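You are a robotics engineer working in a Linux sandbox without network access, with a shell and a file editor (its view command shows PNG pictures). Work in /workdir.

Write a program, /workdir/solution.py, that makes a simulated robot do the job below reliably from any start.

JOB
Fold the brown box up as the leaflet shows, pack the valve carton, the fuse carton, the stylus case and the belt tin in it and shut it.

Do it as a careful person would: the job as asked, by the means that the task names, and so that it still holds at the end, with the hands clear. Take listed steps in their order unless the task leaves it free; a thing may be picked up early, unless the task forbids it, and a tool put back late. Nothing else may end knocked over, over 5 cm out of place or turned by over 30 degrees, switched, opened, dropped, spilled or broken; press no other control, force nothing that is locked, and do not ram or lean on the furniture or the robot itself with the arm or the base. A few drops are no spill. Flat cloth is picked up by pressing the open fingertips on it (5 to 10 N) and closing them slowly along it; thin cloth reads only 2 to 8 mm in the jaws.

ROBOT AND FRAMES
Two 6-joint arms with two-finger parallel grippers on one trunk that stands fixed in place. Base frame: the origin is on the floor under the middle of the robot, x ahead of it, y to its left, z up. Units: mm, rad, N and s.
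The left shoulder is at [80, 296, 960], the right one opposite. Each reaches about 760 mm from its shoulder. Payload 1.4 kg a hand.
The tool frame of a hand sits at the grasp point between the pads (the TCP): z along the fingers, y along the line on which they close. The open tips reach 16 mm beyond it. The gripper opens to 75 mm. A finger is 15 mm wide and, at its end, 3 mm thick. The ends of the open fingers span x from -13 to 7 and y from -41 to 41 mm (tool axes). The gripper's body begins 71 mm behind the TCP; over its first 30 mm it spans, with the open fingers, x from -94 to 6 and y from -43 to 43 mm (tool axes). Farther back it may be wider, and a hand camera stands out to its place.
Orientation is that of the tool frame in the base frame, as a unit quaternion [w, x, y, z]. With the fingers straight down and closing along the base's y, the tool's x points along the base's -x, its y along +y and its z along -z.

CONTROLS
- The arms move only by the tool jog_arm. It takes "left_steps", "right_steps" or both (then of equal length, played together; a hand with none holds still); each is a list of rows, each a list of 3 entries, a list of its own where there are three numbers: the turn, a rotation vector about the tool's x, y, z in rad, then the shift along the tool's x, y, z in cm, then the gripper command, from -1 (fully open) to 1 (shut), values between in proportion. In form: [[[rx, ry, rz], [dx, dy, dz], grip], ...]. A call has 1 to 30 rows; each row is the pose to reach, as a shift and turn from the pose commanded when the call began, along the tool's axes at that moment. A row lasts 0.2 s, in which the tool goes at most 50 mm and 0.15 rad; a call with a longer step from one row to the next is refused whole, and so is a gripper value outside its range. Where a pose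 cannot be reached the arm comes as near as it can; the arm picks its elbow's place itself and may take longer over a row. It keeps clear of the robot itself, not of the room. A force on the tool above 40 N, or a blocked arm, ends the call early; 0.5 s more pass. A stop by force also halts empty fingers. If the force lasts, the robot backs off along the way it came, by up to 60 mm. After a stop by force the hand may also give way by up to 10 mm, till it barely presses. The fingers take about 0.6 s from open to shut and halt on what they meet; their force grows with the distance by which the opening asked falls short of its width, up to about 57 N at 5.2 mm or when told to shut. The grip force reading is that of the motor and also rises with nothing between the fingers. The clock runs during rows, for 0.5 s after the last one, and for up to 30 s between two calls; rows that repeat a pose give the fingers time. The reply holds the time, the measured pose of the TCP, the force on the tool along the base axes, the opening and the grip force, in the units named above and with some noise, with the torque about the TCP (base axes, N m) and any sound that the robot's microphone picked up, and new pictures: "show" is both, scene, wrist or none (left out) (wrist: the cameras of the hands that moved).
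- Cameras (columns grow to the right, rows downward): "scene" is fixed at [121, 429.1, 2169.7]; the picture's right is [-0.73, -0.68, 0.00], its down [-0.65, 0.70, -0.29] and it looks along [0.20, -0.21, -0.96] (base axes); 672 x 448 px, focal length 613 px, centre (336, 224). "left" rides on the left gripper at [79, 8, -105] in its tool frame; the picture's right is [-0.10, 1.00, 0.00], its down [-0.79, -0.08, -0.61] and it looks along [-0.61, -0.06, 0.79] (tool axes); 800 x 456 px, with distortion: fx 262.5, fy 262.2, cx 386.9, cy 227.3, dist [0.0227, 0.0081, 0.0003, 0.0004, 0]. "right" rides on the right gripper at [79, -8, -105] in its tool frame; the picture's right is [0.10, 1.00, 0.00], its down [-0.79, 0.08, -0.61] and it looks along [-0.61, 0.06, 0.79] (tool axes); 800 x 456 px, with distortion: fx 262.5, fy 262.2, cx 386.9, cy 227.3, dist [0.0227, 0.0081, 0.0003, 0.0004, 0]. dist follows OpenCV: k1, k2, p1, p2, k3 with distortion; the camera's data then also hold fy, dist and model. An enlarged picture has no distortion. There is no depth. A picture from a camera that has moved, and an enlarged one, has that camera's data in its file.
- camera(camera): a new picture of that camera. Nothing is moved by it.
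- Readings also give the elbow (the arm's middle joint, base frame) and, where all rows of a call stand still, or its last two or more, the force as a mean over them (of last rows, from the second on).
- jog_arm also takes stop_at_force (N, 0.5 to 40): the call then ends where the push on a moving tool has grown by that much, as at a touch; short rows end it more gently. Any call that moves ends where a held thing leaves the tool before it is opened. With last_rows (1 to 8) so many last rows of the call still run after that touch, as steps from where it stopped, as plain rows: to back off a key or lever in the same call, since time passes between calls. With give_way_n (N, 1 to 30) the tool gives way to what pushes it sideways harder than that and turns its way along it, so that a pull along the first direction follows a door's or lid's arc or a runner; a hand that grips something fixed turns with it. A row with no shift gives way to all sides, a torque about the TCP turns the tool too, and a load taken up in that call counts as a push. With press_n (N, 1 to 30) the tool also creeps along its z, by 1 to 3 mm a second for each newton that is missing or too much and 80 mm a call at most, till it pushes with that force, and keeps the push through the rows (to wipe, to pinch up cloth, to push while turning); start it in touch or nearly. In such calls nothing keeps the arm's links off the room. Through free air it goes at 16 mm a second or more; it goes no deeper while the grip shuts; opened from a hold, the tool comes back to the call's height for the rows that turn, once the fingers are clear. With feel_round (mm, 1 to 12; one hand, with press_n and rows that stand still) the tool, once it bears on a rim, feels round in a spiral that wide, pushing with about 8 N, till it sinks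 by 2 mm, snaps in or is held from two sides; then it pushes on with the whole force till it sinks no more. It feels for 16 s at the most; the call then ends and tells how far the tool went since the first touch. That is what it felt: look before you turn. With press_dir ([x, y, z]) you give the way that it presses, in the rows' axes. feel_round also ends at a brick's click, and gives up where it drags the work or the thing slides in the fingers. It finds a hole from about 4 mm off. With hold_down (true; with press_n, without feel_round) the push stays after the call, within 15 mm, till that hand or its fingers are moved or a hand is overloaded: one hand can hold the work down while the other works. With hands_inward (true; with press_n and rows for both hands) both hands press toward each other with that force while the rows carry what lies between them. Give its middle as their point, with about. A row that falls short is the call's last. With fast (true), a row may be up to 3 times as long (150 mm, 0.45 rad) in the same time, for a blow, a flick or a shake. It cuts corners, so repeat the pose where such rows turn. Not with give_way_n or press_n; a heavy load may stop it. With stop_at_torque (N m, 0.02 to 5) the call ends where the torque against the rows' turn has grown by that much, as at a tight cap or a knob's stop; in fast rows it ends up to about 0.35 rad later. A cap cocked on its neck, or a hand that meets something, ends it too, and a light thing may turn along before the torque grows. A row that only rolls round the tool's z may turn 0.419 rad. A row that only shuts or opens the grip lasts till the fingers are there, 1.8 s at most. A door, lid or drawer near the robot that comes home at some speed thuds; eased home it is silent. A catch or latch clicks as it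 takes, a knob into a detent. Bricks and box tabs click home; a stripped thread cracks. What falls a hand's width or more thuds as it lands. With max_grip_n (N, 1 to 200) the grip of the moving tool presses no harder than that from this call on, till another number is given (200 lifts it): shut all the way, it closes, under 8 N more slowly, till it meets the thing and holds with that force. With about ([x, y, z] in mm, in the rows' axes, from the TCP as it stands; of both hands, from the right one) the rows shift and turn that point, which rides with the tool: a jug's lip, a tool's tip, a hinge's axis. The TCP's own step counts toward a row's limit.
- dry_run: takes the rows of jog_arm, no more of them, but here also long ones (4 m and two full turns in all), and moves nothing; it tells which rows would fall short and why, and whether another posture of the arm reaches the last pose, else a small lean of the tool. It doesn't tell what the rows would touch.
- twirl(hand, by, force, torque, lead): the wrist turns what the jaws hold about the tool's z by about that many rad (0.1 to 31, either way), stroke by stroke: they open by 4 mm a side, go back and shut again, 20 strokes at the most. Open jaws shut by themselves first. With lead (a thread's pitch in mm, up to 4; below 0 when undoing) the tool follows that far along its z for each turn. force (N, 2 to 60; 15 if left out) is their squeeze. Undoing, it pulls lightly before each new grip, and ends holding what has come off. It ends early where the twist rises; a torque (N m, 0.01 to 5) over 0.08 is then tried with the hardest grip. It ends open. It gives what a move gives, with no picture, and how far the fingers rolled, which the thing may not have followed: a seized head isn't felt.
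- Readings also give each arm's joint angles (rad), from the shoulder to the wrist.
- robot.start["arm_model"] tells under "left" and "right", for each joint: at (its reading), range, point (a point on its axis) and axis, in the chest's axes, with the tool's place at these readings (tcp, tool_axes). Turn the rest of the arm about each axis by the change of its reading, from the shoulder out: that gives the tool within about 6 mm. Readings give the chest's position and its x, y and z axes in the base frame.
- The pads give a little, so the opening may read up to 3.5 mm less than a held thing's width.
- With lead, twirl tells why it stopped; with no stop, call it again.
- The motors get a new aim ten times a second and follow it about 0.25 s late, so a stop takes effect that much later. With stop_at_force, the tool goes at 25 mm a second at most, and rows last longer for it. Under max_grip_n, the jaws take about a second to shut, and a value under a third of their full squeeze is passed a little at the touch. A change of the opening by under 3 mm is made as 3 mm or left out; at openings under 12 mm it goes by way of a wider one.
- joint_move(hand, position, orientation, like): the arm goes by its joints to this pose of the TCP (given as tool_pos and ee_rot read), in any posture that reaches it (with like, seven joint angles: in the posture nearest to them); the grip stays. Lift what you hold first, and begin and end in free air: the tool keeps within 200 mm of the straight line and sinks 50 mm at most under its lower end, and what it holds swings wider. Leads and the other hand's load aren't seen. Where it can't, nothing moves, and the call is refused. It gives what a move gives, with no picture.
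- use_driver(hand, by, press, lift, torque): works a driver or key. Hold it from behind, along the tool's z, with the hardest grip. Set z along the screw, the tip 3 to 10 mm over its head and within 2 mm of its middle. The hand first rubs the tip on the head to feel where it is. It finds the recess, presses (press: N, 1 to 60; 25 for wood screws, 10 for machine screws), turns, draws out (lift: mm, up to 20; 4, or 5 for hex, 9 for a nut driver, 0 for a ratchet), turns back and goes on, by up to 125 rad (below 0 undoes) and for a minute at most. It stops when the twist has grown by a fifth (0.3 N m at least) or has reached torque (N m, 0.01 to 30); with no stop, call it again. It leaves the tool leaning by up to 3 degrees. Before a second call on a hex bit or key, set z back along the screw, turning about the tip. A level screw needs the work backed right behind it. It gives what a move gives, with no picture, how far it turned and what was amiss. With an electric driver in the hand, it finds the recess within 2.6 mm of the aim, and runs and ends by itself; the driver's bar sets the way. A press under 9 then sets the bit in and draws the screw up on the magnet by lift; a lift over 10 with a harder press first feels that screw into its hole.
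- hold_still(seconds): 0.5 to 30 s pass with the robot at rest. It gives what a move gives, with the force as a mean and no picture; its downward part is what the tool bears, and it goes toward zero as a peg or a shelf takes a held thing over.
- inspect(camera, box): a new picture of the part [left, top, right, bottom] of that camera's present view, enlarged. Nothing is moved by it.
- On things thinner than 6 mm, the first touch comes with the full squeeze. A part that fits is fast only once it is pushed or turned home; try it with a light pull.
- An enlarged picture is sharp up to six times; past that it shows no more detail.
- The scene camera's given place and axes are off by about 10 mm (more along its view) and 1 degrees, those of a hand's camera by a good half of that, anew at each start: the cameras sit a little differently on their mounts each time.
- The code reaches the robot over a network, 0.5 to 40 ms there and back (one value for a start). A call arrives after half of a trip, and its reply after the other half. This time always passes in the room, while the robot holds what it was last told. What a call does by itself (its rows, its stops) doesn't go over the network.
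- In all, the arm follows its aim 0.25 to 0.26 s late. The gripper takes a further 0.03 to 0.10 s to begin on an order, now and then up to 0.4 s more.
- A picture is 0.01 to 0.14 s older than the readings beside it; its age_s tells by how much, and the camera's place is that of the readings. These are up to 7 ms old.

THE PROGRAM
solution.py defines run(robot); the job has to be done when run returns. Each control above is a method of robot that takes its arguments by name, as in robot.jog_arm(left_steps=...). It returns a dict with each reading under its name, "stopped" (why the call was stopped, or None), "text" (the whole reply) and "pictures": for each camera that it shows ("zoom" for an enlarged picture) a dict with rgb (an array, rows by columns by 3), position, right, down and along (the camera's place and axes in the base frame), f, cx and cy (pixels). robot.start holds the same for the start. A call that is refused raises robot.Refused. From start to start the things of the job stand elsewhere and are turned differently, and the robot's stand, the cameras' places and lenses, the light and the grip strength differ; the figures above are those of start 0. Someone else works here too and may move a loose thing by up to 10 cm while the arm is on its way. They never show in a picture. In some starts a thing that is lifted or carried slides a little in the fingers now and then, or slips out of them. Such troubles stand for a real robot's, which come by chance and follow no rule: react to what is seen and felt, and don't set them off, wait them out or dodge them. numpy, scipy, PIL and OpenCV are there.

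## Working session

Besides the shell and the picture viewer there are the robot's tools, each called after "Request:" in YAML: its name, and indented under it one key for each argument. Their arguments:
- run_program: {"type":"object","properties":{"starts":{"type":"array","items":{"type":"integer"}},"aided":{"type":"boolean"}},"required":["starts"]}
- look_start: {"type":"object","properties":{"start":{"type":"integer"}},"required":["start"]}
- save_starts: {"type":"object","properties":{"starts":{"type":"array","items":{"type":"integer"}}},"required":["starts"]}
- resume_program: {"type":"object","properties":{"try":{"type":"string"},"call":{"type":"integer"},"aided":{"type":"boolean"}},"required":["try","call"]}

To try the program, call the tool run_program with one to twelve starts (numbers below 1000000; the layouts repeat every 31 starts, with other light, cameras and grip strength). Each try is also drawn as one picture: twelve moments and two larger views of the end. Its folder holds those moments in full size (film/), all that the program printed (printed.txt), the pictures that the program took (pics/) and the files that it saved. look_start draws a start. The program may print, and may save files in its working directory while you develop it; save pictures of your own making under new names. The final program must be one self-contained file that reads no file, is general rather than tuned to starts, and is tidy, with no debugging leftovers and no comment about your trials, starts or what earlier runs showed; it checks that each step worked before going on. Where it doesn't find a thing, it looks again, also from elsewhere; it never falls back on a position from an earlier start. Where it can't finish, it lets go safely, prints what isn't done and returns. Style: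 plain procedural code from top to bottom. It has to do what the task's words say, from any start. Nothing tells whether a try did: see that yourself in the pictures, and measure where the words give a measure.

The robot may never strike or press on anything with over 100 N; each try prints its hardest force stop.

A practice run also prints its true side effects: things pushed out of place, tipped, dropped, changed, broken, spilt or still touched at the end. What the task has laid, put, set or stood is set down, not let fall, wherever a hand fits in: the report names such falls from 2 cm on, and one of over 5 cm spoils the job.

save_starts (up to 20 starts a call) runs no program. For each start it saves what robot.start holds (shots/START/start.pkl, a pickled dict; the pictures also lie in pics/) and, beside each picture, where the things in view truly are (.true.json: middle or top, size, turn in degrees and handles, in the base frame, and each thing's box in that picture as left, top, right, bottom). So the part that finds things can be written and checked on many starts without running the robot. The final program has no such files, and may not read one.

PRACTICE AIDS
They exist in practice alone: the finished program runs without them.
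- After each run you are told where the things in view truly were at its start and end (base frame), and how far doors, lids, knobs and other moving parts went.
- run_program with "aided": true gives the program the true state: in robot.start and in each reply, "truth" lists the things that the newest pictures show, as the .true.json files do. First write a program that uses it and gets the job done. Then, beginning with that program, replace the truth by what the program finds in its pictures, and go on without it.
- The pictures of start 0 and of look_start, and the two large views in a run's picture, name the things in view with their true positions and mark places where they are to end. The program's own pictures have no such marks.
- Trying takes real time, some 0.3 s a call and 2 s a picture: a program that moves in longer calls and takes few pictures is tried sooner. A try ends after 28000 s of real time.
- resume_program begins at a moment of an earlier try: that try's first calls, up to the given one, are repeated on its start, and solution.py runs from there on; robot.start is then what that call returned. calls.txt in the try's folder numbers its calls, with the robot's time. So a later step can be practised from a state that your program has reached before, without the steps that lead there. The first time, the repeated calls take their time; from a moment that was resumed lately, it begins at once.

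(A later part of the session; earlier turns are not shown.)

View /tmp/packed.png

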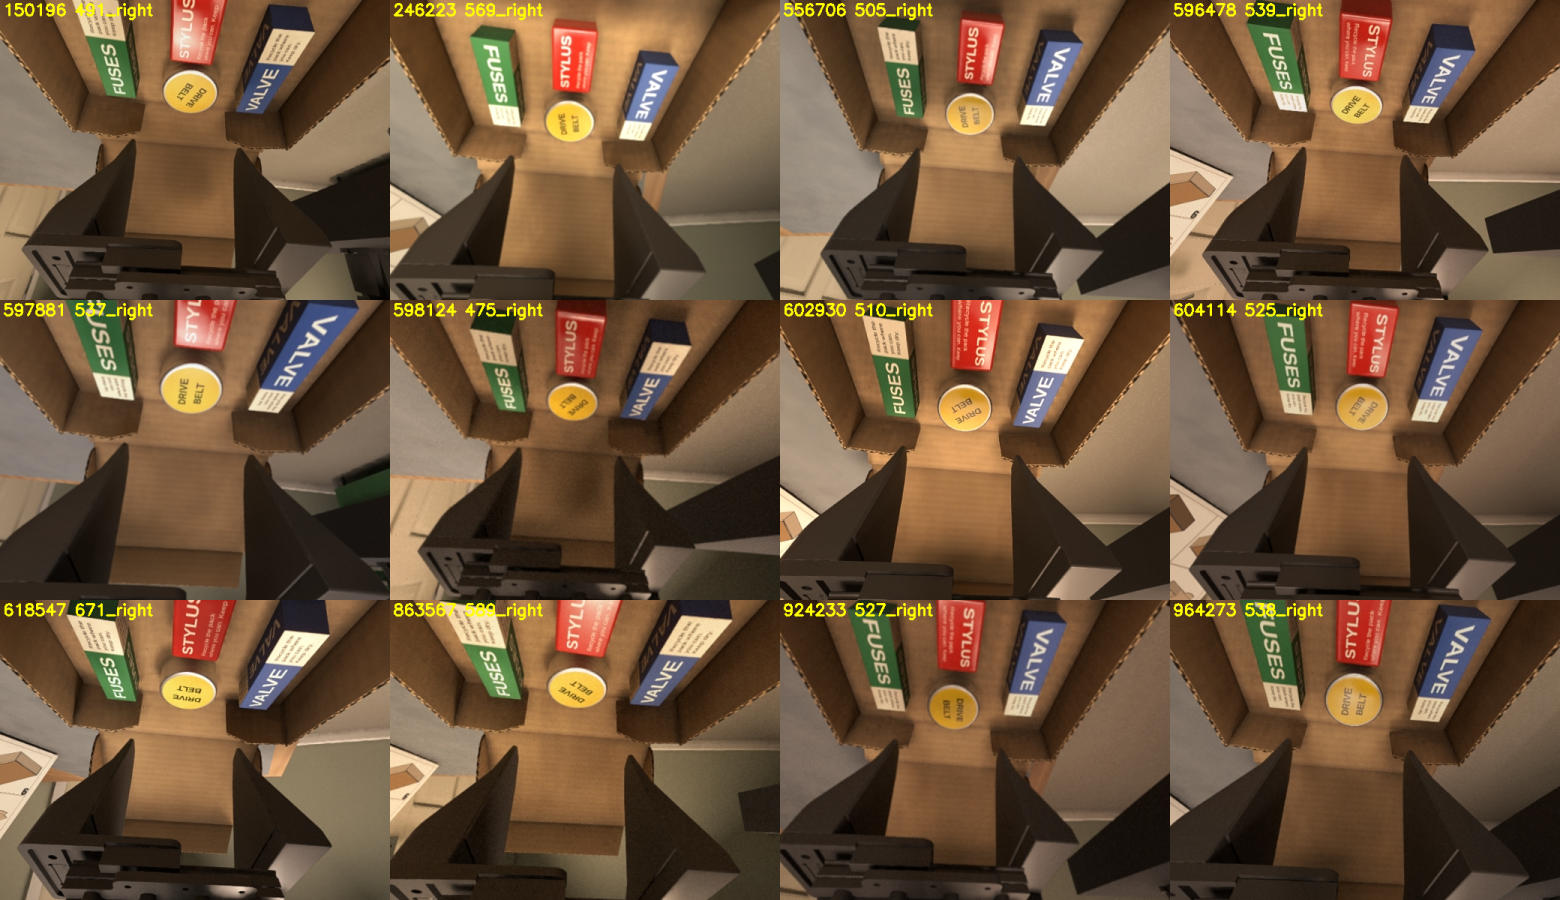

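View /tmp/lids.png

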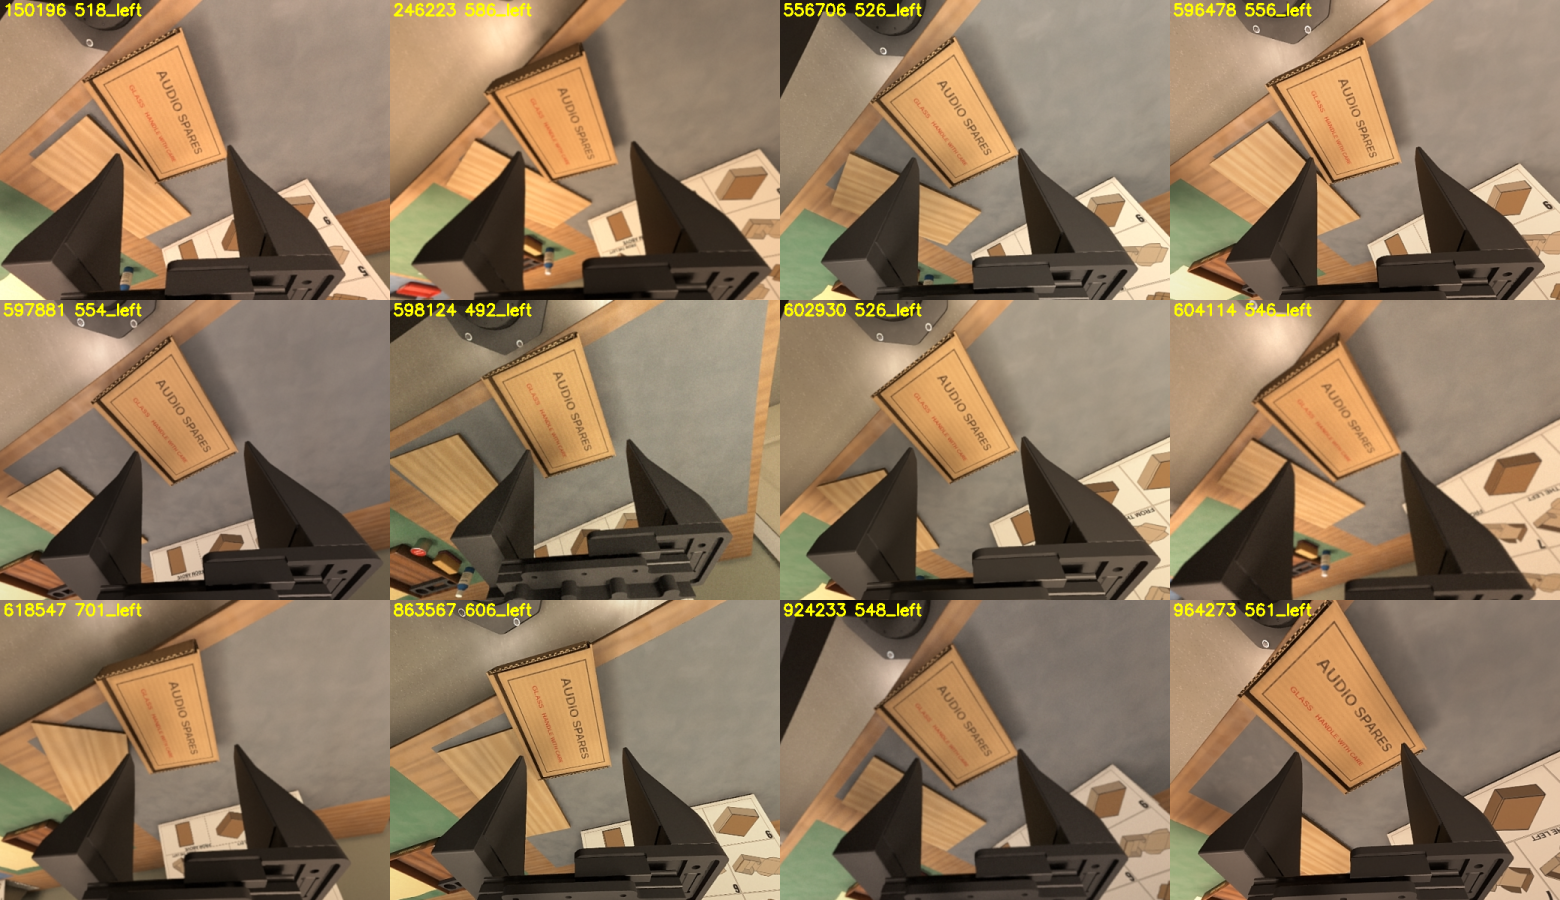

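Request:
run_program:
  starts: [897757,197555,661678,178610,287613,217595,137797,873499,751779,350626]

```text
start 897757: the program ran to its end; ended at 1210 s after 486 calls; force stops 0; side effects: none; picture: runs/120_start897757/film.png
truly, at the start (base frame, mm): brown box middle [432.0, 262.0, 741.0], turned -38.0 degrees; valve carton middle [362.0, -67.0, 762.0], turned -92.0 degrees; brown box inside top [433.0, 263.0, 743.0], turned -38.0 degrees; fuse carton middle [428.0, -102.0, 762.0], turned -107.0 degrees; stylus case middle [502.0, -76.0, 760.0], turned -86.0 degrees; belt tin middle [573.0, -116.0, 759.0], turned -98.0 degrees; brown box inner wall middle [341.0, 145.0, 741.0], turned to 0.0 degrees (shut 90.0, open 0.0); brown box wall top middle [358.0, 167.0, 741.0], turned to -0.0 degrees (shut 90.0, open 0.0); brown box front wall middle [375.0, 188.0, 741.0], turned to -0.0 degrees (shut 90.0, open 0.0); brown box left front ear middle [279.0, 261.0, 741.0], turned to -0.0 degrees (shut 90.0, open 0.0); brown box right front ear middle [469.0, 113.0, 741.0], turned to -0.0 degrees (shut 90.0, open 0.0); brown box left side middle [337.0, 336.0, 741.0], turned to 0.0 degrees (shut 90.0, open 0.0); brown box right side middle [527.0, 188.0, 741.0], turned to 0.0 degrees (shut 90.0, open 0.0); brown box back wall middle [489.0, 335.0, 741.0], turned to -0.0 degrees (shut 90.0, open 0.0); brown box left back ear middle [394.0, 409.0, 741.0], turned to 0.0 degrees (shut 90.0, open 0.0); putty tin middle [570.0, -325.0, 757.0], turned -100.0 degrees
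truly, at the end (base frame, mm): brown box middle [378.0, 104.0, 741.0], turned -5.0 degrees; brown box inside top [378.0, 106.0, 743.0], turned -5.0 degrees; brown box left back ear middle [313.0, 175.0, 766.0], turned to 89.4 degrees (shut 90.0, open 0.0); brown box back wall middle [383.0, 174.0, 766.0], turned to 87.5 degrees (shut 90.0, open 0.0); brown box left lid wing middle [288.0, 116.0, 769.0], turned to 94.5 degrees (shut 90.0, open 0.0); brown box left side middle [281.0, 112.0, 766.0], turned to 89.8 degrees (shut 90.0, open 0.0); brown box lid middle [378.0, 111.0, 787.0], turned to 95.0 degrees (shut 90.0, open 0.0); putty tin middle [570.0, -325.0, 757.0], turned -100.0 degrees; brown box left front ear middle [305.0, 44.0, 766.0], turned to 89.6 degrees (shut 90.0, open 0.0); brown box wall top middle [372.0, 38.0, 790.0], turned to 87.2 degrees (shut 90.0, open 0.0); brown box lid flap middle [373.0, 47.0, 764.0], turned to 84.6 degrees (shut 90.0, open 0.0); brown box right side middle [474.0, 96.0, 766.0], turned to 89.8 degrees (shut 90.0, open 0.0); brown box inner wall middle [373.0, 42.0, 766.0], turned to 92.0 degrees (shut 90.0, open 0.0)
truly, parts that move: brown box inner wall turns from 90 (shut) to 0 (open) degrees: 0 at the start, 0 to 106.4 on the way, 92 at the end; brown box wall top turns from 90 (shut) to 0 (open) degrees: -0 at the start, -0.1 to 98.3 on the way, 87.2 at the end; brown box front wall turns from 90 (shut) to 0 (open) degrees: -0 at the start, -4.6 to 91.1 on the way, 89.4 at the end; brown box left front ear turns from 90 (shut) to 0 (open) degrees: -0 at the start, -2.6 to 139.5 on the way, 89.6 at the end; brown box right front ear turns from 90 (shut) to 0 (open) degrees: -0 at the start, -2.6 to 139.1 on the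 way, 89.6 at the end; brown box left side turns from 90 (shut) to 0 (open) degrees: 0 at the start, 0 to 137 on the way, 89.8 at the end; brown box right side turns from 90 (shut) to 0 (open) degrees: 0 at the start, 0 to 136.9 on the way, 89.8 at the end; brown box back wall turns from 90 (shut) to 0 (open) degrees: -0 at the start, -0.7 to 90.5 on the way, 87.5 at the end

start 197555: the program ran to its end; ended at 1256 s after 481 calls; force stops 0; side effects: none; picture: runs/120_start197555/film.png
truly, at the start (base frame, mm): brown box middle [438.0, 115.0, 741.0], turned 24.0 degrees; valve carton middle [326.0, -165.0, 762.0], turned -92.0 degrees; brown box inside top [438.0, 116.0, 743.0], turned 24.0 degrees; fuse carton middle [392.0, -200.0, 762.0], turned -107.0 degrees; stylus case middle [466.0, -175.0, 760.0], turned -86.0 degrees; belt tin middle [536.0, -215.0, 759.0], turned -98.0 degrees; brown box left side middle [328.0, 66.0, 741.0], turned to 0.0 degrees (shut 90.0, open 0.0); brown box left back ear middle [291.0, 151.0, 741.0], turned to 0.0 degrees (shut 90.0, open 0.0); order board middle [439.0, -191.0, 745.0], turned -98.0 degrees; brown box left front ear middle [366.0, -21.0, 741.0], turned to -0.0 degrees (shut 90.0, open 0.0); brown box back wall middle [401.0, 200.0, 741.0], turned to -0.0 degrees (shut 90.0, open 0.0); brown box front wall middle [476.0, 29.0, 741.0], turned to -0.0 degrees (shut 90.0, open 0.0); brown box left lid wing middle [264.0, 240.0, 741.0], turned to 0.0 degrees (shut 90.0, open 0.0); brown box wall top middle [486.0, 4.0, 741.0], turned to -0.0 degrees (shut 90.0, open 0.0); brown box inner wall middle [497.0, -21.0, 741.0], turned to -0.0 degrees (shut 90.0, open 0.0); brown box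 lid middle [366.0, 281.0, 741.0], turned to 0.0 degrees (shut 90.0, open 0.0)
truly, at the end (base frame, mm): brown box middle [356.0, 133.0, 741.0], turned -12.0 degrees; brown box inside top [357.0, 135.0, 743.0], turned -12.0 degrees; brown box back wall middle [370.0, 202.0, 766.0], turned to 87.6 degrees (shut 90.0, open 0.0); brown box left lid wing middle [268.0, 156.0, 768.0], turned to 94.2 degrees (shut 90.0, open 0.0); brown box left side middle [262.0, 153.0, 766.0], turned to 89.7 degrees (shut 90.0, open 0.0); brown box lid middle [358.0, 140.0, 786.0], turned to 95.4 degrees (shut 90.0, open 0.0); putty tin middle [520.0, -475.0, 757.0], turned -100.0 degrees; order board middle [439.0, -191.0, 745.0], turned -98.0 degrees; brown box left front ear middle [277.0, 82.0, 766.0], turned to 89.6 degrees (shut 90.0, open 0.0); brown box wall top middle [343.0, 68.0, 790.0], turned to 85.0 degrees (shut 90.0, open 0.0); brown box lid flap middle [345.0, 76.0, 763.0], turned to 83.7 degrees (shut 90.0, open 0.0); brown box inner wall middle [344.0, 72.0, 766.0], turned to 94.6 degrees (shut 90.0, open 0.0); brown box front wall middle [342.0, 65.0, 766.0], turned to 89.4 degrees (shut 90.0, open 0.0); brown box right side middle [451.0, 114.0, 766.0], turned to 89.7 degrees (shut 90.0, open 0.0); record brush middle [615.0, -475.0, 759.0], turned -8.0 degrees
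truly, parts that move: brown box left side turns from 90 (shut) to 0 (open) degrees: 0 at the start, 0 to 136.5 on the way, 89.7 at the end; brown box left back ear turns from 90 (shut) to 0 (open) degrees: 0 at the start, -2.2 to 139.7 on the way, 89.4 at the end; brown box left front ear turns from 90 (shut) to 0 (open) degrees: -0 at the start, -2.2 to 139 on the way, 89.6 at the end; brown box back wall turns from 90 (shut) to 0 (open) degrees: -0 at the start, -0.9 to 90.6 on the way, 87.6 at the end; brown box front wall turns from 90 (shut) to 0 (open) degrees: -0 at the start, -4.4 to 91.3 on the way, 89.4 at the end; brown box left lid wing turns from 90 (shut) to 0 (open) degrees: 0 at the start, 0 to 170.4 on the way, 94.2 at the end; brown box wall top turns from 90 (shut) to 0 (open) degrees: -0 at the start, -0 to 96.8 on the way, 85 at the end; brown box inner wall turns from 90 (shut) to 0 (open) degrees: -0 at the start, -0 to 110.1 on the way, 94.6 at the end

start 661678: the program ran to its end; ended at 1302 s after 492 calls; force stops 1, the hardest at 40 N; side effects: none; picture: runs/120_start661678/film.png
truly, at the start (base frame, mm): brown box middle [387.0, 265.0, 741.0], turned -10.0 degrees; valve carton middle [322.0, -25.0, 762.0], turned -101.0 degrees; brown box inside top [387.0, 267.0, 743.0], turned -10.0 degrees; fuse carton middle [382.0, -69.0, 762.0], turned -116.0 degrees; stylus case middle [459.0, -56.0, 760.0], turned -95.0 degrees; belt tin middle [522.0, -106.0, 759.0], turned -107.0 degrees; brown box left side middle [268.0, 286.0, 741.0], turned to 0.0 degrees (shut 90.0, open 0.0); brown box left front ear middle [251.0, 193.0, 741.0], turned to -0.0 degrees (shut 90.0, open 0.0); brown box front wall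 middle [370.0, 173.0, 741.0], turned to -0.0 degrees (shut 90.0, open 0.0); brown box wall top middle [365.0, 146.0, 741.0], turned to -0.0 degrees (shut 90.0, open 0.0); brown box inner wall middle [361.0, 120.0, 741.0], turned to -0.0 degrees (shut 90.0, open 0.0); brown box left back ear middle [285.0, 378.0, 741.0], turned to 0.0 degrees (shut 90.0, open 0.0); brown box back wall middle [404.0, 357.0, 741.0], turned to -0.0 degrees (shut 90.0, open 0.0); brown box right side middle [506.0, 243.0, 741.0], turned to 0.0 degrees (shut 90.0, open 0.0); brown box right front ear middle [489.0, 150.0, 741.0], turned to -0.0 degrees (shut 90.0, open 0.0); brown box left lid wing middle [312.0, 466.0, 741.0], turned to 0.0 degrees (shut 90.0, open 0.0)
truly, at the end (base frame, mm): brown box middle [352.0, 137.0, 741.0], turned -10.0 degrees; brown box inside top [352.0, 138.0, 743.0], turned -10.0 degrees; brown box back wall middle [365.0, 206.0, 766.0], turned to 87.6 degrees (shut 90.0, open 0.0); brown box left lid wing middle [264.0, 158.0, 768.0], turned to 94.8 degrees (shut 90.0, open 0.0); brown box left side middle [257.0, 154.0, 766.0], turned to 89.7 degrees (shut 90.0, open 0.0); brown box lid middle [353.0, 143.0, 786.0], turned to 95.4 degrees (shut 90.0, open 0.0); putty tin middle [520.0, -275.0, 757.0], turned -100.0 degrees; brown box left front ear middle [274.0, 84.0, 766.0], turned to 89.6 degrees (shut 90.0, open 0.0); brown box wall top middle [340.0, 72.0, 790.0], turned to 88.7 degrees (shut 90.0, open 0.0); brown box lid flap middle [341.0, 80.0, 763.0], turned to 84.3 degrees (shut 90.0, open 0.0); brown box inner wall middle [340.0, 75.0, 766.0], turned to 90.4 degrees (shut 90.0, open 0.0); brown box right side middle [447.0, 119.0, 766.0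], turned to 89.7 degrees (shut 90.0, open 0.0); brown box front wall middle [339.0, 68.0, 766.0], turned to 89.4 degrees (shut 90.0, open 0.0); record brush middle [615.0, -275.0, 759.0], turned -8.0 degrees
truly, parts that move: brown box left side turns from 90 (shut) to 0 (open) degrees: 0 at the start, 0 to 136.8 on the way, 89.7 at the end; brown box left front ear turns from 90 (shut) to 0 (open) degrees: -0 at the start, -2.5 to 139.1 on the way, 89.6 at the end; brown box front wall turns from 90 (shut) to 0 (open) degrees: -0 at the start, -7.5 to 91.3 on the way, 89.4 at the end; brown box wall top turns from 90 (shut) to 0 (open) degrees: -0 at the start, -0.1 to 98.2 on the way, 88.7 at the end; brown box inner wall turns from 90 (shut) to 0 (open) degrees: -0 at the start, -0 to 106.4 on the way, 90.4 at the end; brown box left back ear turns from 90 (shut) to 0 (open) degrees: 0 at the start, -2.5 to 139.7 on the way, 89.4 at the end; brown box back wall turns from 90 (shut) to 0 (open) degrees: -0 at the start, -0.8 to 90.5 on the way, 87.6 at the end; brown box right side turns from 90 (shut) to 0 (open) degrees: 0 at the start, 0 to 137.2 on the way, 89.7 at the end
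While trying to fold the left side up: a move ended early: stopped in row 13 (left hand): the force on the tool passed its limit at 40 N (the readings are from after the stop); the commanded pose is now the measured one

start 178610: the program ran to its end; ended at 1863 s after 702 calls; force stops 0; side effects: none; picture: runs/120_start178610/film.png
truly, at the start (base frame, mm): brown box middle [379.0, 262.0, 741.0], turned 21.0 degrees; valve carton middle [489.0, -73.0, 762.0], turned 98.0 degrees; brown box inside top [379.0, 264.0, 743.0], turned 21.0 degrees; fuse carton middle [418.0, -51.0, 762.0], turned 83.0 degrees; stylus case middle [350.0, -88.0, 760.0], turned 104.0 degrees; belt tin middle [274.0, -61.0, 759.0], turned 92.0 degrees; order board middle [374.0, -67.0, 745.0], turned 92.0 degrees; brown box left side middle [267.0, 219.0, 741.0], turned to 0.0 degrees (shut 90.0, open 0.0); brown box left front ear middle [301.0, 130.0, 741.0], turned to -0.0 degrees (shut 90.0, open 0.0); brown box front wall middle [413.0, 175.0, 741.0], turned to -0.0 degrees (shut 90.0, open 0.0); brown box left back ear middle [234.0, 305.0, 741.0], turned to 0.0 degrees (shut 90.0, open 0.0); brown box back wall middle [346.0, 349.0, 741.0], turned to -0.0 degrees (shut 90.0, open 0.0); brown box wall top middle [423.0, 150.0, 741.0], turned to -0.0 degrees (shut 90.0, open 0.0); brown box inner wall middle [433.0, 125.0, 741.0], turned to -0.0 degrees (shut 90.0, open 0.0); brown box right side middle [492.0, 306.0, 741.0], turned to 0.0 degrees (shut 90.0, open 0.0); putty tin middle [470.0, -275.0, 757.0], turned -100.0 degrees
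truly, at the end (base frame, mm): brown box middle [383.0, 114.0, 741.0], turned -17.0 degrees; valve carton middle [326.0, 124.0, 755.0], turned 73.0 degrees; brown box inside top [384.0, 115.0, 743.0], turned -17.0 degrees; fuse carton middle [437.0, 102.0, 755.0], turned 72.0 degrees; stylus case middle [380.0, 102.0, 753.0], turned 73.0 degrees; belt tin middle [394.0, 148.0, 752.0], turned 96.0 degrees; brown box left lid wing middle [315.0, 201.0, 839.0], turned to 93.5 degrees (shut 90.0, open 0.0); brown box lid flap middle [397.0, 159.0, 913.0], turned to 41.8 degrees (shut 90.0, open 0.0); brown box lid middle [407.0, 192.0, 841.0], turned to 53.8 degrees (shut 90.0, open 0.0); brown box left back ear middle [337.0, 197.0, 765.0], turned to 88.3 degrees (shut 90.0, open 0.0); putty tin middle [470.0, -275.0, 757.0], turned -100.0 degrees; brown box back wall middle [408.0, 194.0, 760.0], turned to 51.8 degrees (shut 90.0, open 0.0); brown box left side middle [292.0, 142.0, 766.0], turned to 91.6 degrees (shut 90.0, open 0.0); brown box right lid wing middle [488.0, 148.0, 839.0], turned to 95.7 degrees (shut 90.0, open 0.0); brown box right back ear middle [469.0, 157.0, 765.0], turned to 88.1 degrees (shut 90.0, open 0.0); record brush middle [565.0, -275.0, 759.0], turned -8.0 degrees
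truly, parts that move: brown box left side turns from 90 (shut) to 0 (open) degrees: 0 at the start, 0 to 135.9 on the way, 91.6 at the end; brown box left front ear turns from 90 (shut) to 0 (open) degrees: -0 at the start, -1.7 to 138.9 on the way, 89.6 at the end; brown box front wall turns from 90 (shut) to 0 (open) degrees: -0 at the start, -5.9 to 91.2 on the way, 89.4 at the end; brown box left back ear turns from 90 (shut) to 0 (open) degrees: 0 at the start, -1.7 to 139.8 on the way, 88.3 at the end; brown box back wall turns from 90 (shut) to 0 (open) degrees: -0 at the start, -0.7 to 90.5 on the way, 51.8 at the end; brown box wall top turns from 90 (shut) to 0 (open) degrees: -0 at the start, -0.1 to 97.8 on the way, 88 at the end; brown box inner wall turns from 90 (shut) to 0 (open) degrees: -0 at the start, -0 to 104 on the way, 91.1 at the end; brown box right side turns from 90 (shut) to 0 (open) degrees: 0 at the start, 0 to 137 on the way, 91.3 at the end
While trying to fold the right side up: the left hand did not get hold of the right side
While trying to shut the lid: there is no room for the next step
While trying to shut the lid: there is no room for the next step
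While trying to shut the lid: there is no room for the next step
While trying to shut the lid: there is no room for the next step
While trying to shut the lid: there is no room for the next step
While trying to shut the lid: there is no room for the next step
While trying to shut the lid: there is no room for the next step
While trying to shut the lid: there is no room for the next step
While trying to shut the lid: there is no room for the next step
While trying to shut the lid: there is no room for the next step
While trying to shut the lid: there is no room for the next step
While trying to shut the lid: there is no room for the next step
Not done: shut the lid; press the lid and the tabs home.

start 287613: the program ran to its end; ended at 1430 s after 566 calls; force stops 0; side effects: none; picture: runs/120_start287613/film.png
truly, at the start (base frame, mm): brown box middle [357.0, 230.0, 741.0], turned -8.0 degrees; valve carton middle [281.0, -64.0, 762.0], turned -83.0 degrees; brown box inside top [357.0, 232.0, 743.0], turned -8.0 degrees; fuse carton middle [351.0, -88.0, 762.0], turned -98.0 degrees; stylus case middle [420.0, -52.0, 760.0], turned -77.0 degrees; belt tin middle [496.0, -81.0, 759.0], turned -89.0 degrees; brown box front wall middle [344.0, 138.0, 741.0], turned to -0.0 degrees (shut 90.0, open 0.0); brown box wall top middle [340.0, 111.0, 741.0], turned to -0.0 degrees (shut 90.0, open 0.0); brown box left side middle [237.0, 247.0, 741.0], turned to 0.0 degrees (shut 90.0, open 0.0); brown box left front ear middle [224.0, 153.0, 741.0], turned to -0.0 degrees (shut 90.0, open 0.0); brown box inner wall middle [336.0, 84.0, 741.0], turned to -0.0 degrees (shut 90.0, open 0.0); brown box back wall middle [370.0, 322.0,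 741.0], turned to -0.0 degrees (shut 90.0, open 0.0); brown box right side middle [476.0, 213.0, 741.0], turned to 0.0 degrees (shut 90.0, open 0.0); brown box left back ear middle [250.0, 339.0, 741.0], turned to 0.0 degrees (shut 90.0, open 0.0); brown box right front ear middle [463.0, 119.0, 741.0], turned to -0.0 degrees (shut 90.0, open 0.0); putty tin middle [470.0, -325.0, 757.0], turned -100.0 degrees
truly, at the end (base frame, mm): brown box middle [372.0, 129.0, 741.0], turned -12.0 degrees; brown box inside top [373.0, 131.0, 743.0], turned -12.0 degrees; putty tin middle [470.0, -325.0, 757.0], turned -100.0 degrees; brown box back wall middle [387.0, 198.0, 766.0], turned to 87.6 degrees (shut 90.0, open 0.0); brown box left lid wing middle [285.0, 153.0, 768.0], turned to 94.8 degrees (shut 90.0, open 0.0); brown box left side middle [278.0, 149.0, 766.0], turned to 89.7 degrees (shut 90.0, open 0.0); brown box lid middle [374.0, 136.0, 786.0], turned to 95.3 degrees (shut 90.0, open 0.0); record brush middle [565.0, -325.0, 759.0], turned -8.0 degrees; brown box left front ear middle [293.0, 79.0, 766.0], turned to 89.6 degrees (shut 90.0, open 0.0); brown box wall top middle [359.0, 65.0, 789.0], turned to 91.4 degrees (shut 90.0, open 0.0); brown box lid flap middle [360.0, 73.0, 763.0], turned to 83.2 degrees (shut 90.0, open 0.0); brown box inner wall middle [359.0, 68.0, 766.0], turned to 88.7 degrees (shut 90.0, open 0.0); wooden case middle [575.0, -490.0, 755.0], turned -90.0 degrees; brown box front wall middle [358.0, 62.0, 766.0], turned to 89.4 degrees (shut 90.0, open 0.0); brown box right side middle [467.0, 109.0, 766.0], turned to 89.7 degrees (shut 90.0, open 0.0); order board middle [396.0, -72.0, 745.0], turned -89.0 degrees
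truly, parts that move: brown box front wall turns from 90 (shut) to 0 (open) degrees: -0 at the start, -2.9 to 91.3 on the way, 89.4 at the end; brown box wall top turns from 90 (shut) to 0 (open) degrees: -0 at the start, -0.1 to 98.2 on the way, 91.4 at the end; brown box left side turns from 90 (shut) to 0 (open) degrees: 0 at the start, 0 to 136.8 on the way, 89.7 at the end; brown box left front ear turns from 90 (shut) to 0 (open) degrees: -0 at the start, -2.5 to 139.2 on the way, 89.6 at the end; brown box inner wall turns from 90 (shut) to 0 (open) degrees: -0 at the start, -0 to 105.8 on the way, 88.7 at the end; brown box back wall turns from 90 (shut) to 0 (open) degrees: -0 at the start, -0.8 to 90.5 on the way, 87.6 at the end; brown box right side turns from 90 (shut) to 0 (open) degrees: 0 at the start, 0 to 136.9 on the way, 89.7 at the end; brown box left back ear turns from 90 (shut) to 0 (open) degrees: 0 at the start, -2.5 to 139.6 on the way, 89.4 at the end
While trying to fold the ears in: the left arm does not reach [486. 493. 805.]
While trying to fold the ears in: the left arm does not reach [487. 470. 805.]

start 217595: the program ran to its end; ended at 1365 s after 508 calls; force stops 0; side effects: none; picture: runs/120_start217595/film.png
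truly, at the start (base frame, mm): brown box middle [475.0, 269.0, 741.0], turned -13.0 degrees; valve carton middle [328.0, -46.0, 762.0], turned -86.0 degrees; brown box inside top [475.0, 271.0, 743.0], turned -13.0 degrees; fuse carton middle [397.0, -74.0, 762.0], turned -101.0 degrees; stylus case middle [469.0, -42.0, 760.0], turned -80.0 degrees; belt tin middle [542.0, -75.0, 759.0], turned -92.0 degrees; brown box left side middle [357.0, 297.0, 741.0], turned to 0.0 degrees (shut 90.0, open 0.0); brown box left front ear middle [336.0, 204.0, 741.0], turned to -0.0 degrees (shut 90.0, open 0.0); brown box front wall middle [454.0, 178.0, 741.0], turned to -0.0 degrees (shut 90.0, open 0.0); brown box left back ear middle [379.0, 387.0, 741.0], turned to 0.0 degrees (shut 90.0, open 0.0); brown box wall top middle [448.0, 152.0, 741.0], turned to -0.0 degrees (shut 90.0, open 0.0); brown box inner wall middle [441.0, 126.0, 741.0], turned to -0.0 degrees (shut 90.0, open 0.0); brown box back wall middle [496.0, 360.0, 741.0], turned to -0.0 degrees (shut 90.0, open 0.0); putty tin middle [520.0, -325.0, 757.0], turned -100.0 degrees; brown box left lid wing middle [409.0, 474.0, 741.0], turned to 0.0 degrees (shut 90.0, open 0.0); brown box right side middle [592.0, 242.0, 741.0], turned to 0.0 degrees (shut 90.0, open 0.0)
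truly, at the end (base frame, mm): brown box middle [352.0, 161.0, 741.0], turned -11.0 degrees; brown box inside top [352.0, 162.0, 743.0], turned -11.0 degrees; brown box back wall middle [365.0, 230.0, 766.0], turned to 87.5 degrees (shut 90.0, open 0.0); brown box left lid wing middle [263.0, 182.0, 768.0], turned to 93.8 degrees (shut 90.0, open 0.0); brown box left side middle [257.0, 179.0, 766.0], turned to 89.7 degrees (shut 90.0, open 0.0); brown box lid middle [353.0, 168.0, 787.0], turned to 95.1 degrees (shut 90.0, open 0.0); putty tin middle [520.0, -325.0, 757.0], turned -100.0 degrees; brown box left front ear middle [273.0, 108.0, 766.0], turned to 89.6 degrees (shut 90.0, open 0.0); brown box wall top middle [339.0, 96.0, 790.0], turned to 87.6 degrees (shut 90.0, open 0.0); brown box lid flap middle [341.0, 104.0, 764.0], turned to 83.6 degrees (shut 90.0, open 0.0); brown box inner wall middle [340.0, 99.0, 766.0], turned to 92.4 degrees (shut 90.0, open 0.0); brown box front wall middle [339.0, 93.0, 766.0], turned to 89.4 degrees (shut 90.0, open 0.0); brown box right side middle [447.0, 143.0, 766.0], turned to 89.7 degrees (shut 90.0, open 0.0); record brush middle [615.0, -325.0, 759.0], turned -8.0 degrees
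truly, parts that move: brown box left side turns from 90 (shut) to 0 (open) degrees: 0 at the start, 0 to 137 on the way, 89.7 at the end; brown box left front ear turns from 90 (shut) to 0 (open) degrees: -0 at the start, -2.7 to 138.9 on the way, 89.6 at the end; brown box front wall turns from 90 (shut) to 0 (open) degrees: -0 at the start, -5.9 to 91.3 on the way, 89.4 at the end; brown box left back ear turns from 90 (shut) to 0 (open) degrees: 0 at the start, -2.7 to 140.1 on the way, 89.4 at the end; brown box wall top turns from 90 (shut) to 0 (open) degrees: -0 at the start, -0.2 to 97.1 on the way, 87.6 at the end; brown box inner wall turns from 90 (shut) to 0 (open) degrees: -0 at the start, -0 to 104.5 on the way, 92.4 at the end; brown box back wall turns from 90 (shut) to 0 (open) degrees: -0 at the start, -0.8 to 90.5 on the way, 87.5 at the end; brown box left lid wing turns from 90 (shut) to 0 (open) degrees: 0 at the start, 0 to 169 on the way, 93.8 at the end

start 137797: the program ran to its end; ended at 1910 s after 647 calls; force stops 2, the hardest at 45 N; side effects: none; picture: runs/120_start137797/film.png
truly, at the start (base frame, mm): brown box middle [432.0, 160.0, 741.0], turned 8.0 degrees; valve carton middle [302.0, -117.0, 762.0], turned -84.0 degrees; brown box inside top [432.0, 162.0, 743.0], turned 8.0 degrees; fuse carton middle [371.0, -142.0, 762.0], turned -99.0 degrees; stylus case middle [442.0, -107.0, 760.0], turned -78.0 degrees; belt tin middle [516.0, -137.0, 759.0], turned -90.0 degrees; brown box left side middle [313.0, 143.0, 741.0], turned to 0.0 degrees (shut 90.0, open 0.0); brown box left front ear middle [327.0, 49.0, 741.0], turned to -0.0 degrees (shut 90.0, open 0.0); brown box left back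 ear middle [300.0, 235.0, 741.0], turned to 0.0 degrees (shut 90.0, open 0.0); brown box front wall middle [446.0, 68.0, 741.0], turned to -0.0 degrees (shut 90.0, open 0.0); brown box wall top middle [449.0, 40.0, 741.0], turned to -0.0 degrees (shut 90.0, open 0.0); brown box back wall middle [419.0, 252.0, 741.0], turned to -0.0 degrees (shut 90.0, open 0.0); brown box inner wall middle [453.0, 14.0, 741.0], turned to -0.0 degrees (shut 90.0, open 0.0); brown box left lid wing middle [298.0, 327.0, 741.0], turned to 0.0 degrees (shut 90.0, open 0.0); brown box lid middle [407.0, 339.0, 741.0], turned to -0.0 degrees (shut 90.0, open 0.0); putty tin middle [520.0, -375.0, 757.0], turned -100.0 degrees
truly, at the end (base frame, mm): brown box middle [365.0, 65.0, 741.0], turned 15.0 degrees; valve carton middle [307.0, 66.0, 755.0], turned -76.0 degrees; brown box inside top [365.0, 67.0, 743.0], turned 15.0 degrees; fuse carton middle [413.0, 97.0, 755.0], turned -75.0 degrees; stylus case middle [366.0, 53.0, 753.0], turned -79.0 degrees; belt tin middle [353.0, 104.0, 752.0], turned 75.0 degrees; brown box lid flap middle [333.0, 185.0, 919.0], turned to 42.9 degrees (shut 90.0, open 0.0); brown box lid middle [335.0, 178.0, 839.0], turned to 27.5 degrees (shut 90.0, open 0.0); brown box left lid wing middle [252.0, 139.0, 847.0], turned to 95.0 degrees (shut 90.0, open 0.0); brown box right lid wing middle [426.0, 186.0, 847.0], turned to 95.3 degrees (shut 90.0, open 0.0); putty tin middle [520.0, -375.0, 757.0], turned -100.0 degrees; brown box back wall middle [343.0, 148.0, 760.0], turned to 48.2 degrees (shut 90.0, open 0.0); brown box left back ear middle [280.0, 113.0, 766.0], turned to 86.0 degrees (shut 90.0, open 0.0); brown box right back ear middle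 [415.0, 149.0, 766.0], turned to 86.0 degrees (shut 90.0, open 0.0); order board middle [416.0, -127.0, 745.0], turned -90.0 degrees; record brush middle [615.0, -375.0, 759.0], turned -8.0 degrees
truly, parts that move: brown box left side turns from 90 (shut) to 0 (open) degrees: 0 at the start, 0 to 136.1 on the way, 89 at the end; brown box left front ear turns from 90 (shut) to 0 (open) degrees: -0 at the start, -1.9 to 139.2 on the way, 89.6 at the end; brown box left back ear turns from 90 (shut) to 0 (open) degrees: 0 at the start, -1.9 to 139.1 on the way, 86 at the end; brown box front wall turns from 90 (shut) to 0 (open) degrees: -0 at the start, -3.9 to 91.3 on the way, 89.4 at the end; brown box wall top turns from 90 (shut) to 0 (open) degrees: -0 at the start, -0.1 to 97.9 on the way, 86.2 at the end; brown box back wall turns from 90 (shut) to 0 (open) degrees: -0 at the start, -0.5 to 90.6 on the way, 48.2 at the end; brown box inner wall turns from 90 (shut) to 0 (open) degrees: -0 at the start, -0 to 108.3 on the way, 92.9 at the end; brown box left lid wing turns from 90 (shut) to 0 (open) degrees: 0 at the start, 0 to 170.9 on the way, 95 at the end
While trying to fold the right wing: the left hand did not get hold of the right lid wing
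While trying to fold the right wing: the left hand did not get hold of the right lid wing
While trying to fold the right wing: the left hand did not get hold of the right lid wing
While trying to shut the lid: a move ended early: stopped in row 8 (left hand): the force on the tool passed its limit at 45 N (the readings are from after the stop); the commanded pose is now the measured one
While trying to shut the lid: a move ended early: stopped in row 7 (left hand): the force on the tool passed its limit at 43 N (the readings are from after the stop); the commanded pose is now the measured one
While trying to shut the lid: there is no room for the next step
While trying to shut the lid: there is no room for the next step
While trying to shut the lid: there is no room for the next step
While trying to shut the lid: there is no room for the next step
While trying to shut the lid: there is no room for the next step
While trying to shut the lid: there is no room for the next step
While trying to shut the lid: there is no room for the next step
While trying to shut the lid: there is no room for the next step
While trying to shut the lid: there is no room for the next step
While trying to shut the lid: there is no room for the next step
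While trying to shut the lid: there is no room for the next step
While trying to shut the lid: there is no room for the next step
While trying to shut the lid: there is no room for the next step
While trying to shut the lid: there is no room for the next step
While trying to shut the lid: there is no room for the next step
While trying to shut the lid: the box has been moved
While trying to shut the lid: there is no room for the next step
While trying to shut the lid: there is no room for the next step
Not done: shut the lid; press the lid and the tabs home.

start 873499: the program ran to its end; ended at 1309 s after 494 calls; force stops 0; side effects: none; picture: runs/120_start873499/film.png
truly, at the start (base frame, mm): brown box middle [450.0, 280.0, 741.0], turned -3.0 degrees; valve carton middle [303.0, -31.0, 762.0], turned -87.0 degrees; brown box inside top [450.0, 282.0, 743.0], turned -3.0 degrees; fuse carton middle [371.0, -60.0, 762.0], turned -102.0 degrees; stylus case middle [443.0, -29.0, 760.0], turned -81.0 degrees; belt tin middle [517.0, -63.0, 759.0], turned -93.0 degrees; brown box left front ear middle [325.0, 192.0, 741.0], turned to -0.0 degrees (shut 90.0, open 0.0); brown box left side middle [329.0, 286.0, 741.0], turned to 0.0 degrees (shut 90.0, open 0.0); brown box front wall middle [445.0, 187.0, 741.0], turned to -0.0 degrees (shut 90.0, open 0.0); brown box wall top middle [444.0, 160.0, 741.0], turned to -0.0 degrees (shut 90.0, open 0.0); brown box inner wall middle [442.0, 133.0, 741.0], turned to -0.0 degrees (shut 90.0, open 0.0); brown box left back ear middle [334.0, 379.0, 741.0], turned to 0.0 degrees (shut 90.0, open 0.0); brown box back wall middle [454.0, 374.0, 741.0], turned to -0.0 degrees (shut 90.0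, open 0.0); brown box right front ear middle [565.0, 180.0, 741.0], turned to -0.0 degrees (shut 90.0, open 0.0); brown box left lid wing middle [349.0, 470.0, 741.0], turned to 0.0 degrees (shut 90.0, open 0.0); brown box right side middle [570.0, 275.0, 741.0], turned to 0.0 degrees (shut 90.0, open 0.0)
truly, at the end (base frame, mm): brown box middle [352.0, 159.0, 741.0], turned -11.0 degrees; brown box inside top [352.0, 160.0, 743.0], turned -11.0 degrees; brown box back wall middle [365.0, 228.0, 766.0], turned to 87.5 degrees (shut 90.0, open 0.0); brown box left lid wing middle [263.0, 180.0, 769.0], turned to 90.8 degrees (shut 90.0, open 0.0); brown box left side middle [257.0, 176.0, 766.0], turned to 89.7 degrees (shut 90.0, open 0.0); brown box lid middle [353.0, 166.0, 787.0], turned to 95.0 degrees (shut 90.0, open 0.0); putty tin middle [520.0, -275.0, 757.0], turned -100.0 degrees; brown box left front ear middle [274.0, 106.0, 766.0], turned to 89.6 degrees (shut 90.0, open 0.0); brown box wall top middle [340.0, 94.0, 790.0], turned to 85.3 degrees (shut 90.0, open 0.0); brown box lid flap middle [341.0, 102.0, 764.0], turned to 83.9 degrees (shut 90.0, open 0.0); brown box inner wall middle [341.0, 97.0, 766.0], turned to 94.5 degrees (shut 90.0, open 0.0); brown box front wall middle [339.0, 90.0, 766.0], turned to 89.5 degrees (shut 90.0, open 0.0); brown box right side middle [447.0, 141.0, 766.0], turned to 89.7 degrees (shut 90.0, open 0.0); record brush middle [615.0, -275.0, 759.0], turned -8.0 degrees
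truly, parts that move: brown box left front ear turns from 90 (shut) to 0 (open) degrees: -0 at the start, -2.6 to 139.4 on the way, 89.6 at the end; brown box left side turns from 90 (shut) to 0 (open) degrees: 0 at the start, 0 to 137 on the way, 89.7 at the end; brown box front wall turns from 90 (shut) to 0 (open) degrees: -0 at the start, -4.2 to 91.3 on the way, 89.5 at the end; brown box wall top turns from 90 (shut) to 0 (open) degrees: -0 at the start, -0.1 to 96.7 on the way, 85.3 at the end; brown box inner wall turns from 90 (shut) to 0 (open) degrees: -0 at the start, -0 to 107 on the way, 94.5 at the end; brown box left back ear turns from 90 (shut) to 0 (open) degrees: 0 at the start, -2.5 to 138.8 on the way, 89.4 at the end; brown box back wall turns from 90 (shut) to 0 (open) degrees: -0 at the start, -0.4 to 90.5 on the way, 87.5 at the end; brown box right front ear turns from 90 (shut) to 0 (open) degrees: -0 at the start, -3.3 to 139.1 on the way, 89.6 at the end
While trying to roll the front wall over the ears: there is no room for the next step

start 751779: the program ran to its end; ended at 1159 s after 465 calls; force stops 0; side effects: none; picture: runs/120_start751779/film.png
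truly, at the start (base frame, mm): brown box middle [519.0, 194.0, 741.0], turned 20.0 degrees; valve carton middle [379.0, -152.0, 762.0], turned -80.0 degrees; brown box inside top [519.0, 195.0, 743.0], turned 20.0 degrees; fuse carton middle [451.0, -171.0, 762.0], turned -95.0 degrees; stylus case middle [518.0, -131.0, 760.0], turned -74.0 degrees; belt tin middle [595.0, -155.0, 759.0], turned -86.0 degrees; brown box left side middle [406.0, 152.0, 741.0], turned to 0.0 degrees (shut 90.0, open 0.0); brown box left front ear middle [439.0, 63.0, 741.0], turned to -0.0 degrees (shut 90.0, open 0.0); brown box left back ear middle [374.0, 239.0, 741.0], turned to 0.0 degrees (shut 90.0, open 0.0); brown box left lid wing middle [352.0, 328.0, 741.0], turned to 0.0 degrees (shut 90.0, open 0.0); putty tin middle [570.0, -375.0, 757.0], turned -100.0 degrees; brown box front wall middle [552.0, 106.0, 741.0], turned to -0.0 degrees (shut 90.0, open 0.0); brown box wall top middle [561.0, 81.0, 741.0], turned to -0.0 degrees (shut 90.0, open 0.0); brown box back wall middle [487.0, 281.0, 741.0], turned to -0.0 degrees (shut 90.0, open 0.0); brown box inner wall middle [571.0, 55.0, 741.0], turned to -0.0 degrees (shut 90.0, open 0.0); order board middle [495.0, -153.0, 745.0], turned -86.0 degrees
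truly, at the end (base frame, mm): brown box middle [390.0, 69.0, 741.0], turned -4.0 degrees; brown box inside top [390.0, 71.0, 743.0], turned -4.0 degrees; brown box left back ear middle [325.0, 140.0, 766.0], turned to 89.4 degrees (shut 90.0, open 0.0); brown box back wall middle [395.0, 139.0, 766.0], turned to 87.6 degrees (shut 90.0, open 0.0); putty tin middle [570.0, -375.0, 757.0], turned -100.0 degrees; brown box left lid wing middle [298.0, 81.0, 768.0], turned to 90.4 degrees (shut 90.0, open 0.0); brown box left side middle [293.0, 77.0, 766.0], turned to 89.7 degrees (shut 90.0, open 0.0); brown box lid middle [390.0, 76.0, 786.0], turned to 95.3 degrees (shut 90.0, open 0.0); order board middle [495.0, -153.0, 745.0], turned -86.0 degrees
truly, parts that move: brown box left side turns from 90 (shut) to 0 (open) degrees: 0 at the start, 0 to 137 on the way, 89.7 at the end; brown box left front ear turns from 90 (shut) to 0 (open) degrees: -0 at the start, -2.7 to 139.1 on the way, 89.6 at the end; brown box left back ear turns from 90 (shut) to 0 (open) degrees: 0 at the start, -2.7 to 139.9 on the way, 89.4 at the end; brown box left lid wing turns from 90 (shut) to 0 (open) degrees: 0 at the start, 0 to 164.6 on the way, 90.4 at the end; brown box front wall turns from 90 (shut) to 0 (open) degrees: -0 at the start, -4.9 to 91.4 on the way, 89.4 at the end; brown box wall top turns from 90 (shut) to 0 (open) degrees: -0 at the start, -0.1 to 96.3 on the way, 92.3 at the end; brown box back wall turns from 90 (shut) to 0 (open) degrees: -0 at the start, -0.7 to 90.5 on the way, 87.6 at the end; brown box inner wall turns from 90 (shut) to 0 (open) degrees: -0 at the start, -0 to 106.4 on the way, 86.8 at the end

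start 350626: the program ran to its end; ended at 1212 s after 469 calls; force stops 0; side effects: none; picture: runs/120_start350626/film.png
truly, at the start (base frame, mm): brown box middle [441.0, 135.0, 741.0], turned 15.0 degrees; valve carton middle [369.0, -139.0, 762.0], turned -86.0 degrees; brown box inside top [440.0, 137.0, 743.0], turned 15.0 degrees; fuse carton middle [438.0, -166.0, 762.0], turned -101.0 degrees; stylus case middle [510.0, -134.0, 760.0], turned -80.0 degrees; belt tin middle [584.0, -167.0, 759.0], turned -92.0 degrees; brown box left side middle [324.0, 104.0, 741.0], turned to 0.0 degrees (shut 90.0, open 0.0); brown box left back ear middle [300.0, 193.0, 741.0], turned to 0.0 degrees (shut 90.0, open 0.0); brown box left front ear middle [349.0, 12.0, 741.0], turned to -0.0 degrees (shut 90.0, open 0.0); brown box back wall middle [416.0, 225.0, 741.0], turned to -0.0 degrees (shut 90.0, open 0.0); brown box front wall middle [465.0, 45.0, 741.0], turned to -0.0 degrees (shut 90.0, open 0.0); brown box wall top middle [472.0, 19.0, 741.0], turned to -0.0 degrees (shut 90.0, open 0.0); brown box left lid wing middle [286.0, 284.0, 741.0], turned to 0.0 degrees (shut 90.0, open 0.0); brown box inner wall middle [479.0, -7.0, 741.0], turned to -0.0 degrees (shut 90.0, open 0.0); order board middle [484.0, -153.0, 745.0], turned -92.0 degrees; brown box lid middle [393.0, 310.0, 741.0], turned to -0.0 degrees (shut 90.0, open 0.0)
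truly, at the end (base frame, mm): brown box middle [391.0, 77.0, 741.0], turned -6.0 degrees; brown box inside top [391.0, 79.0, 743.0], turned -6.0 degrees; brown box left back ear middle [328.0, 150.0, 766.0], turned to 89.4 degrees (shut 90.0, open 0.0); brown box back wall middle [398.0, 147.0, 766.0], turned to 87.5 degrees (shut 90.0, open 0.0); putty tin middle [570.0, -375.0, 757.0], turned -100.0 degrees; brown box left lid wing middle [301.0, 91.0, 768.0], turned to 92.7 degrees (shut 90.0, open 0.0); brown box left side middle [295.0, 87.0, 766.0], turned to 89.8 degrees (shut 90.0, open 0.0); brown box lid middle [392.0, 84.0, 786.0], turned to 95.1 degrees (shut 90.0, open 0.0); order board middle [484.0, -153.0, 745.0], turned -92.0 degrees
truly, parts that move: brown box left side turns from 90 (shut) to 0 (open) degrees: 0 at the start, 0 to 136 on the way, 89.8 at the end; brown box left back ear turns from 90 (shut) to 0 (open) degrees: 0 at the start, -2 to 139.3 on the way, 89.4 at the end; brown box left front ear turns from 90 (shut) to 0 (open) degrees: -0 at the start, -1.8 to 139.6 on the way, 89.6 at the end; brown box back wall turns from 90 (shut) to 0 (open) degrees: -0 at the start, -0.7 to 90.5 on the way, 87.5 at the end; brown box front wall turns from 90 (shut) to 0 (open) degrees: -0 at the start, -6 to 91.3 on the way, 89.4 at the end; brown box wall top turns from 90 (shut) to 0 (open) degrees: -0 at the start, -0 to 97.2 on the way, 88.9 at the end; brown box left lid wing turns from 90 (shut) to 0 (open) degrees: 0 at the start, 0 to 169.8 on the way, 92.7 at the end; brown box inner wall turns from 90 (shut) to 0 (open) degrees: -0 at the start, -0 to 105.5 on the way, 90.3 at the end
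```

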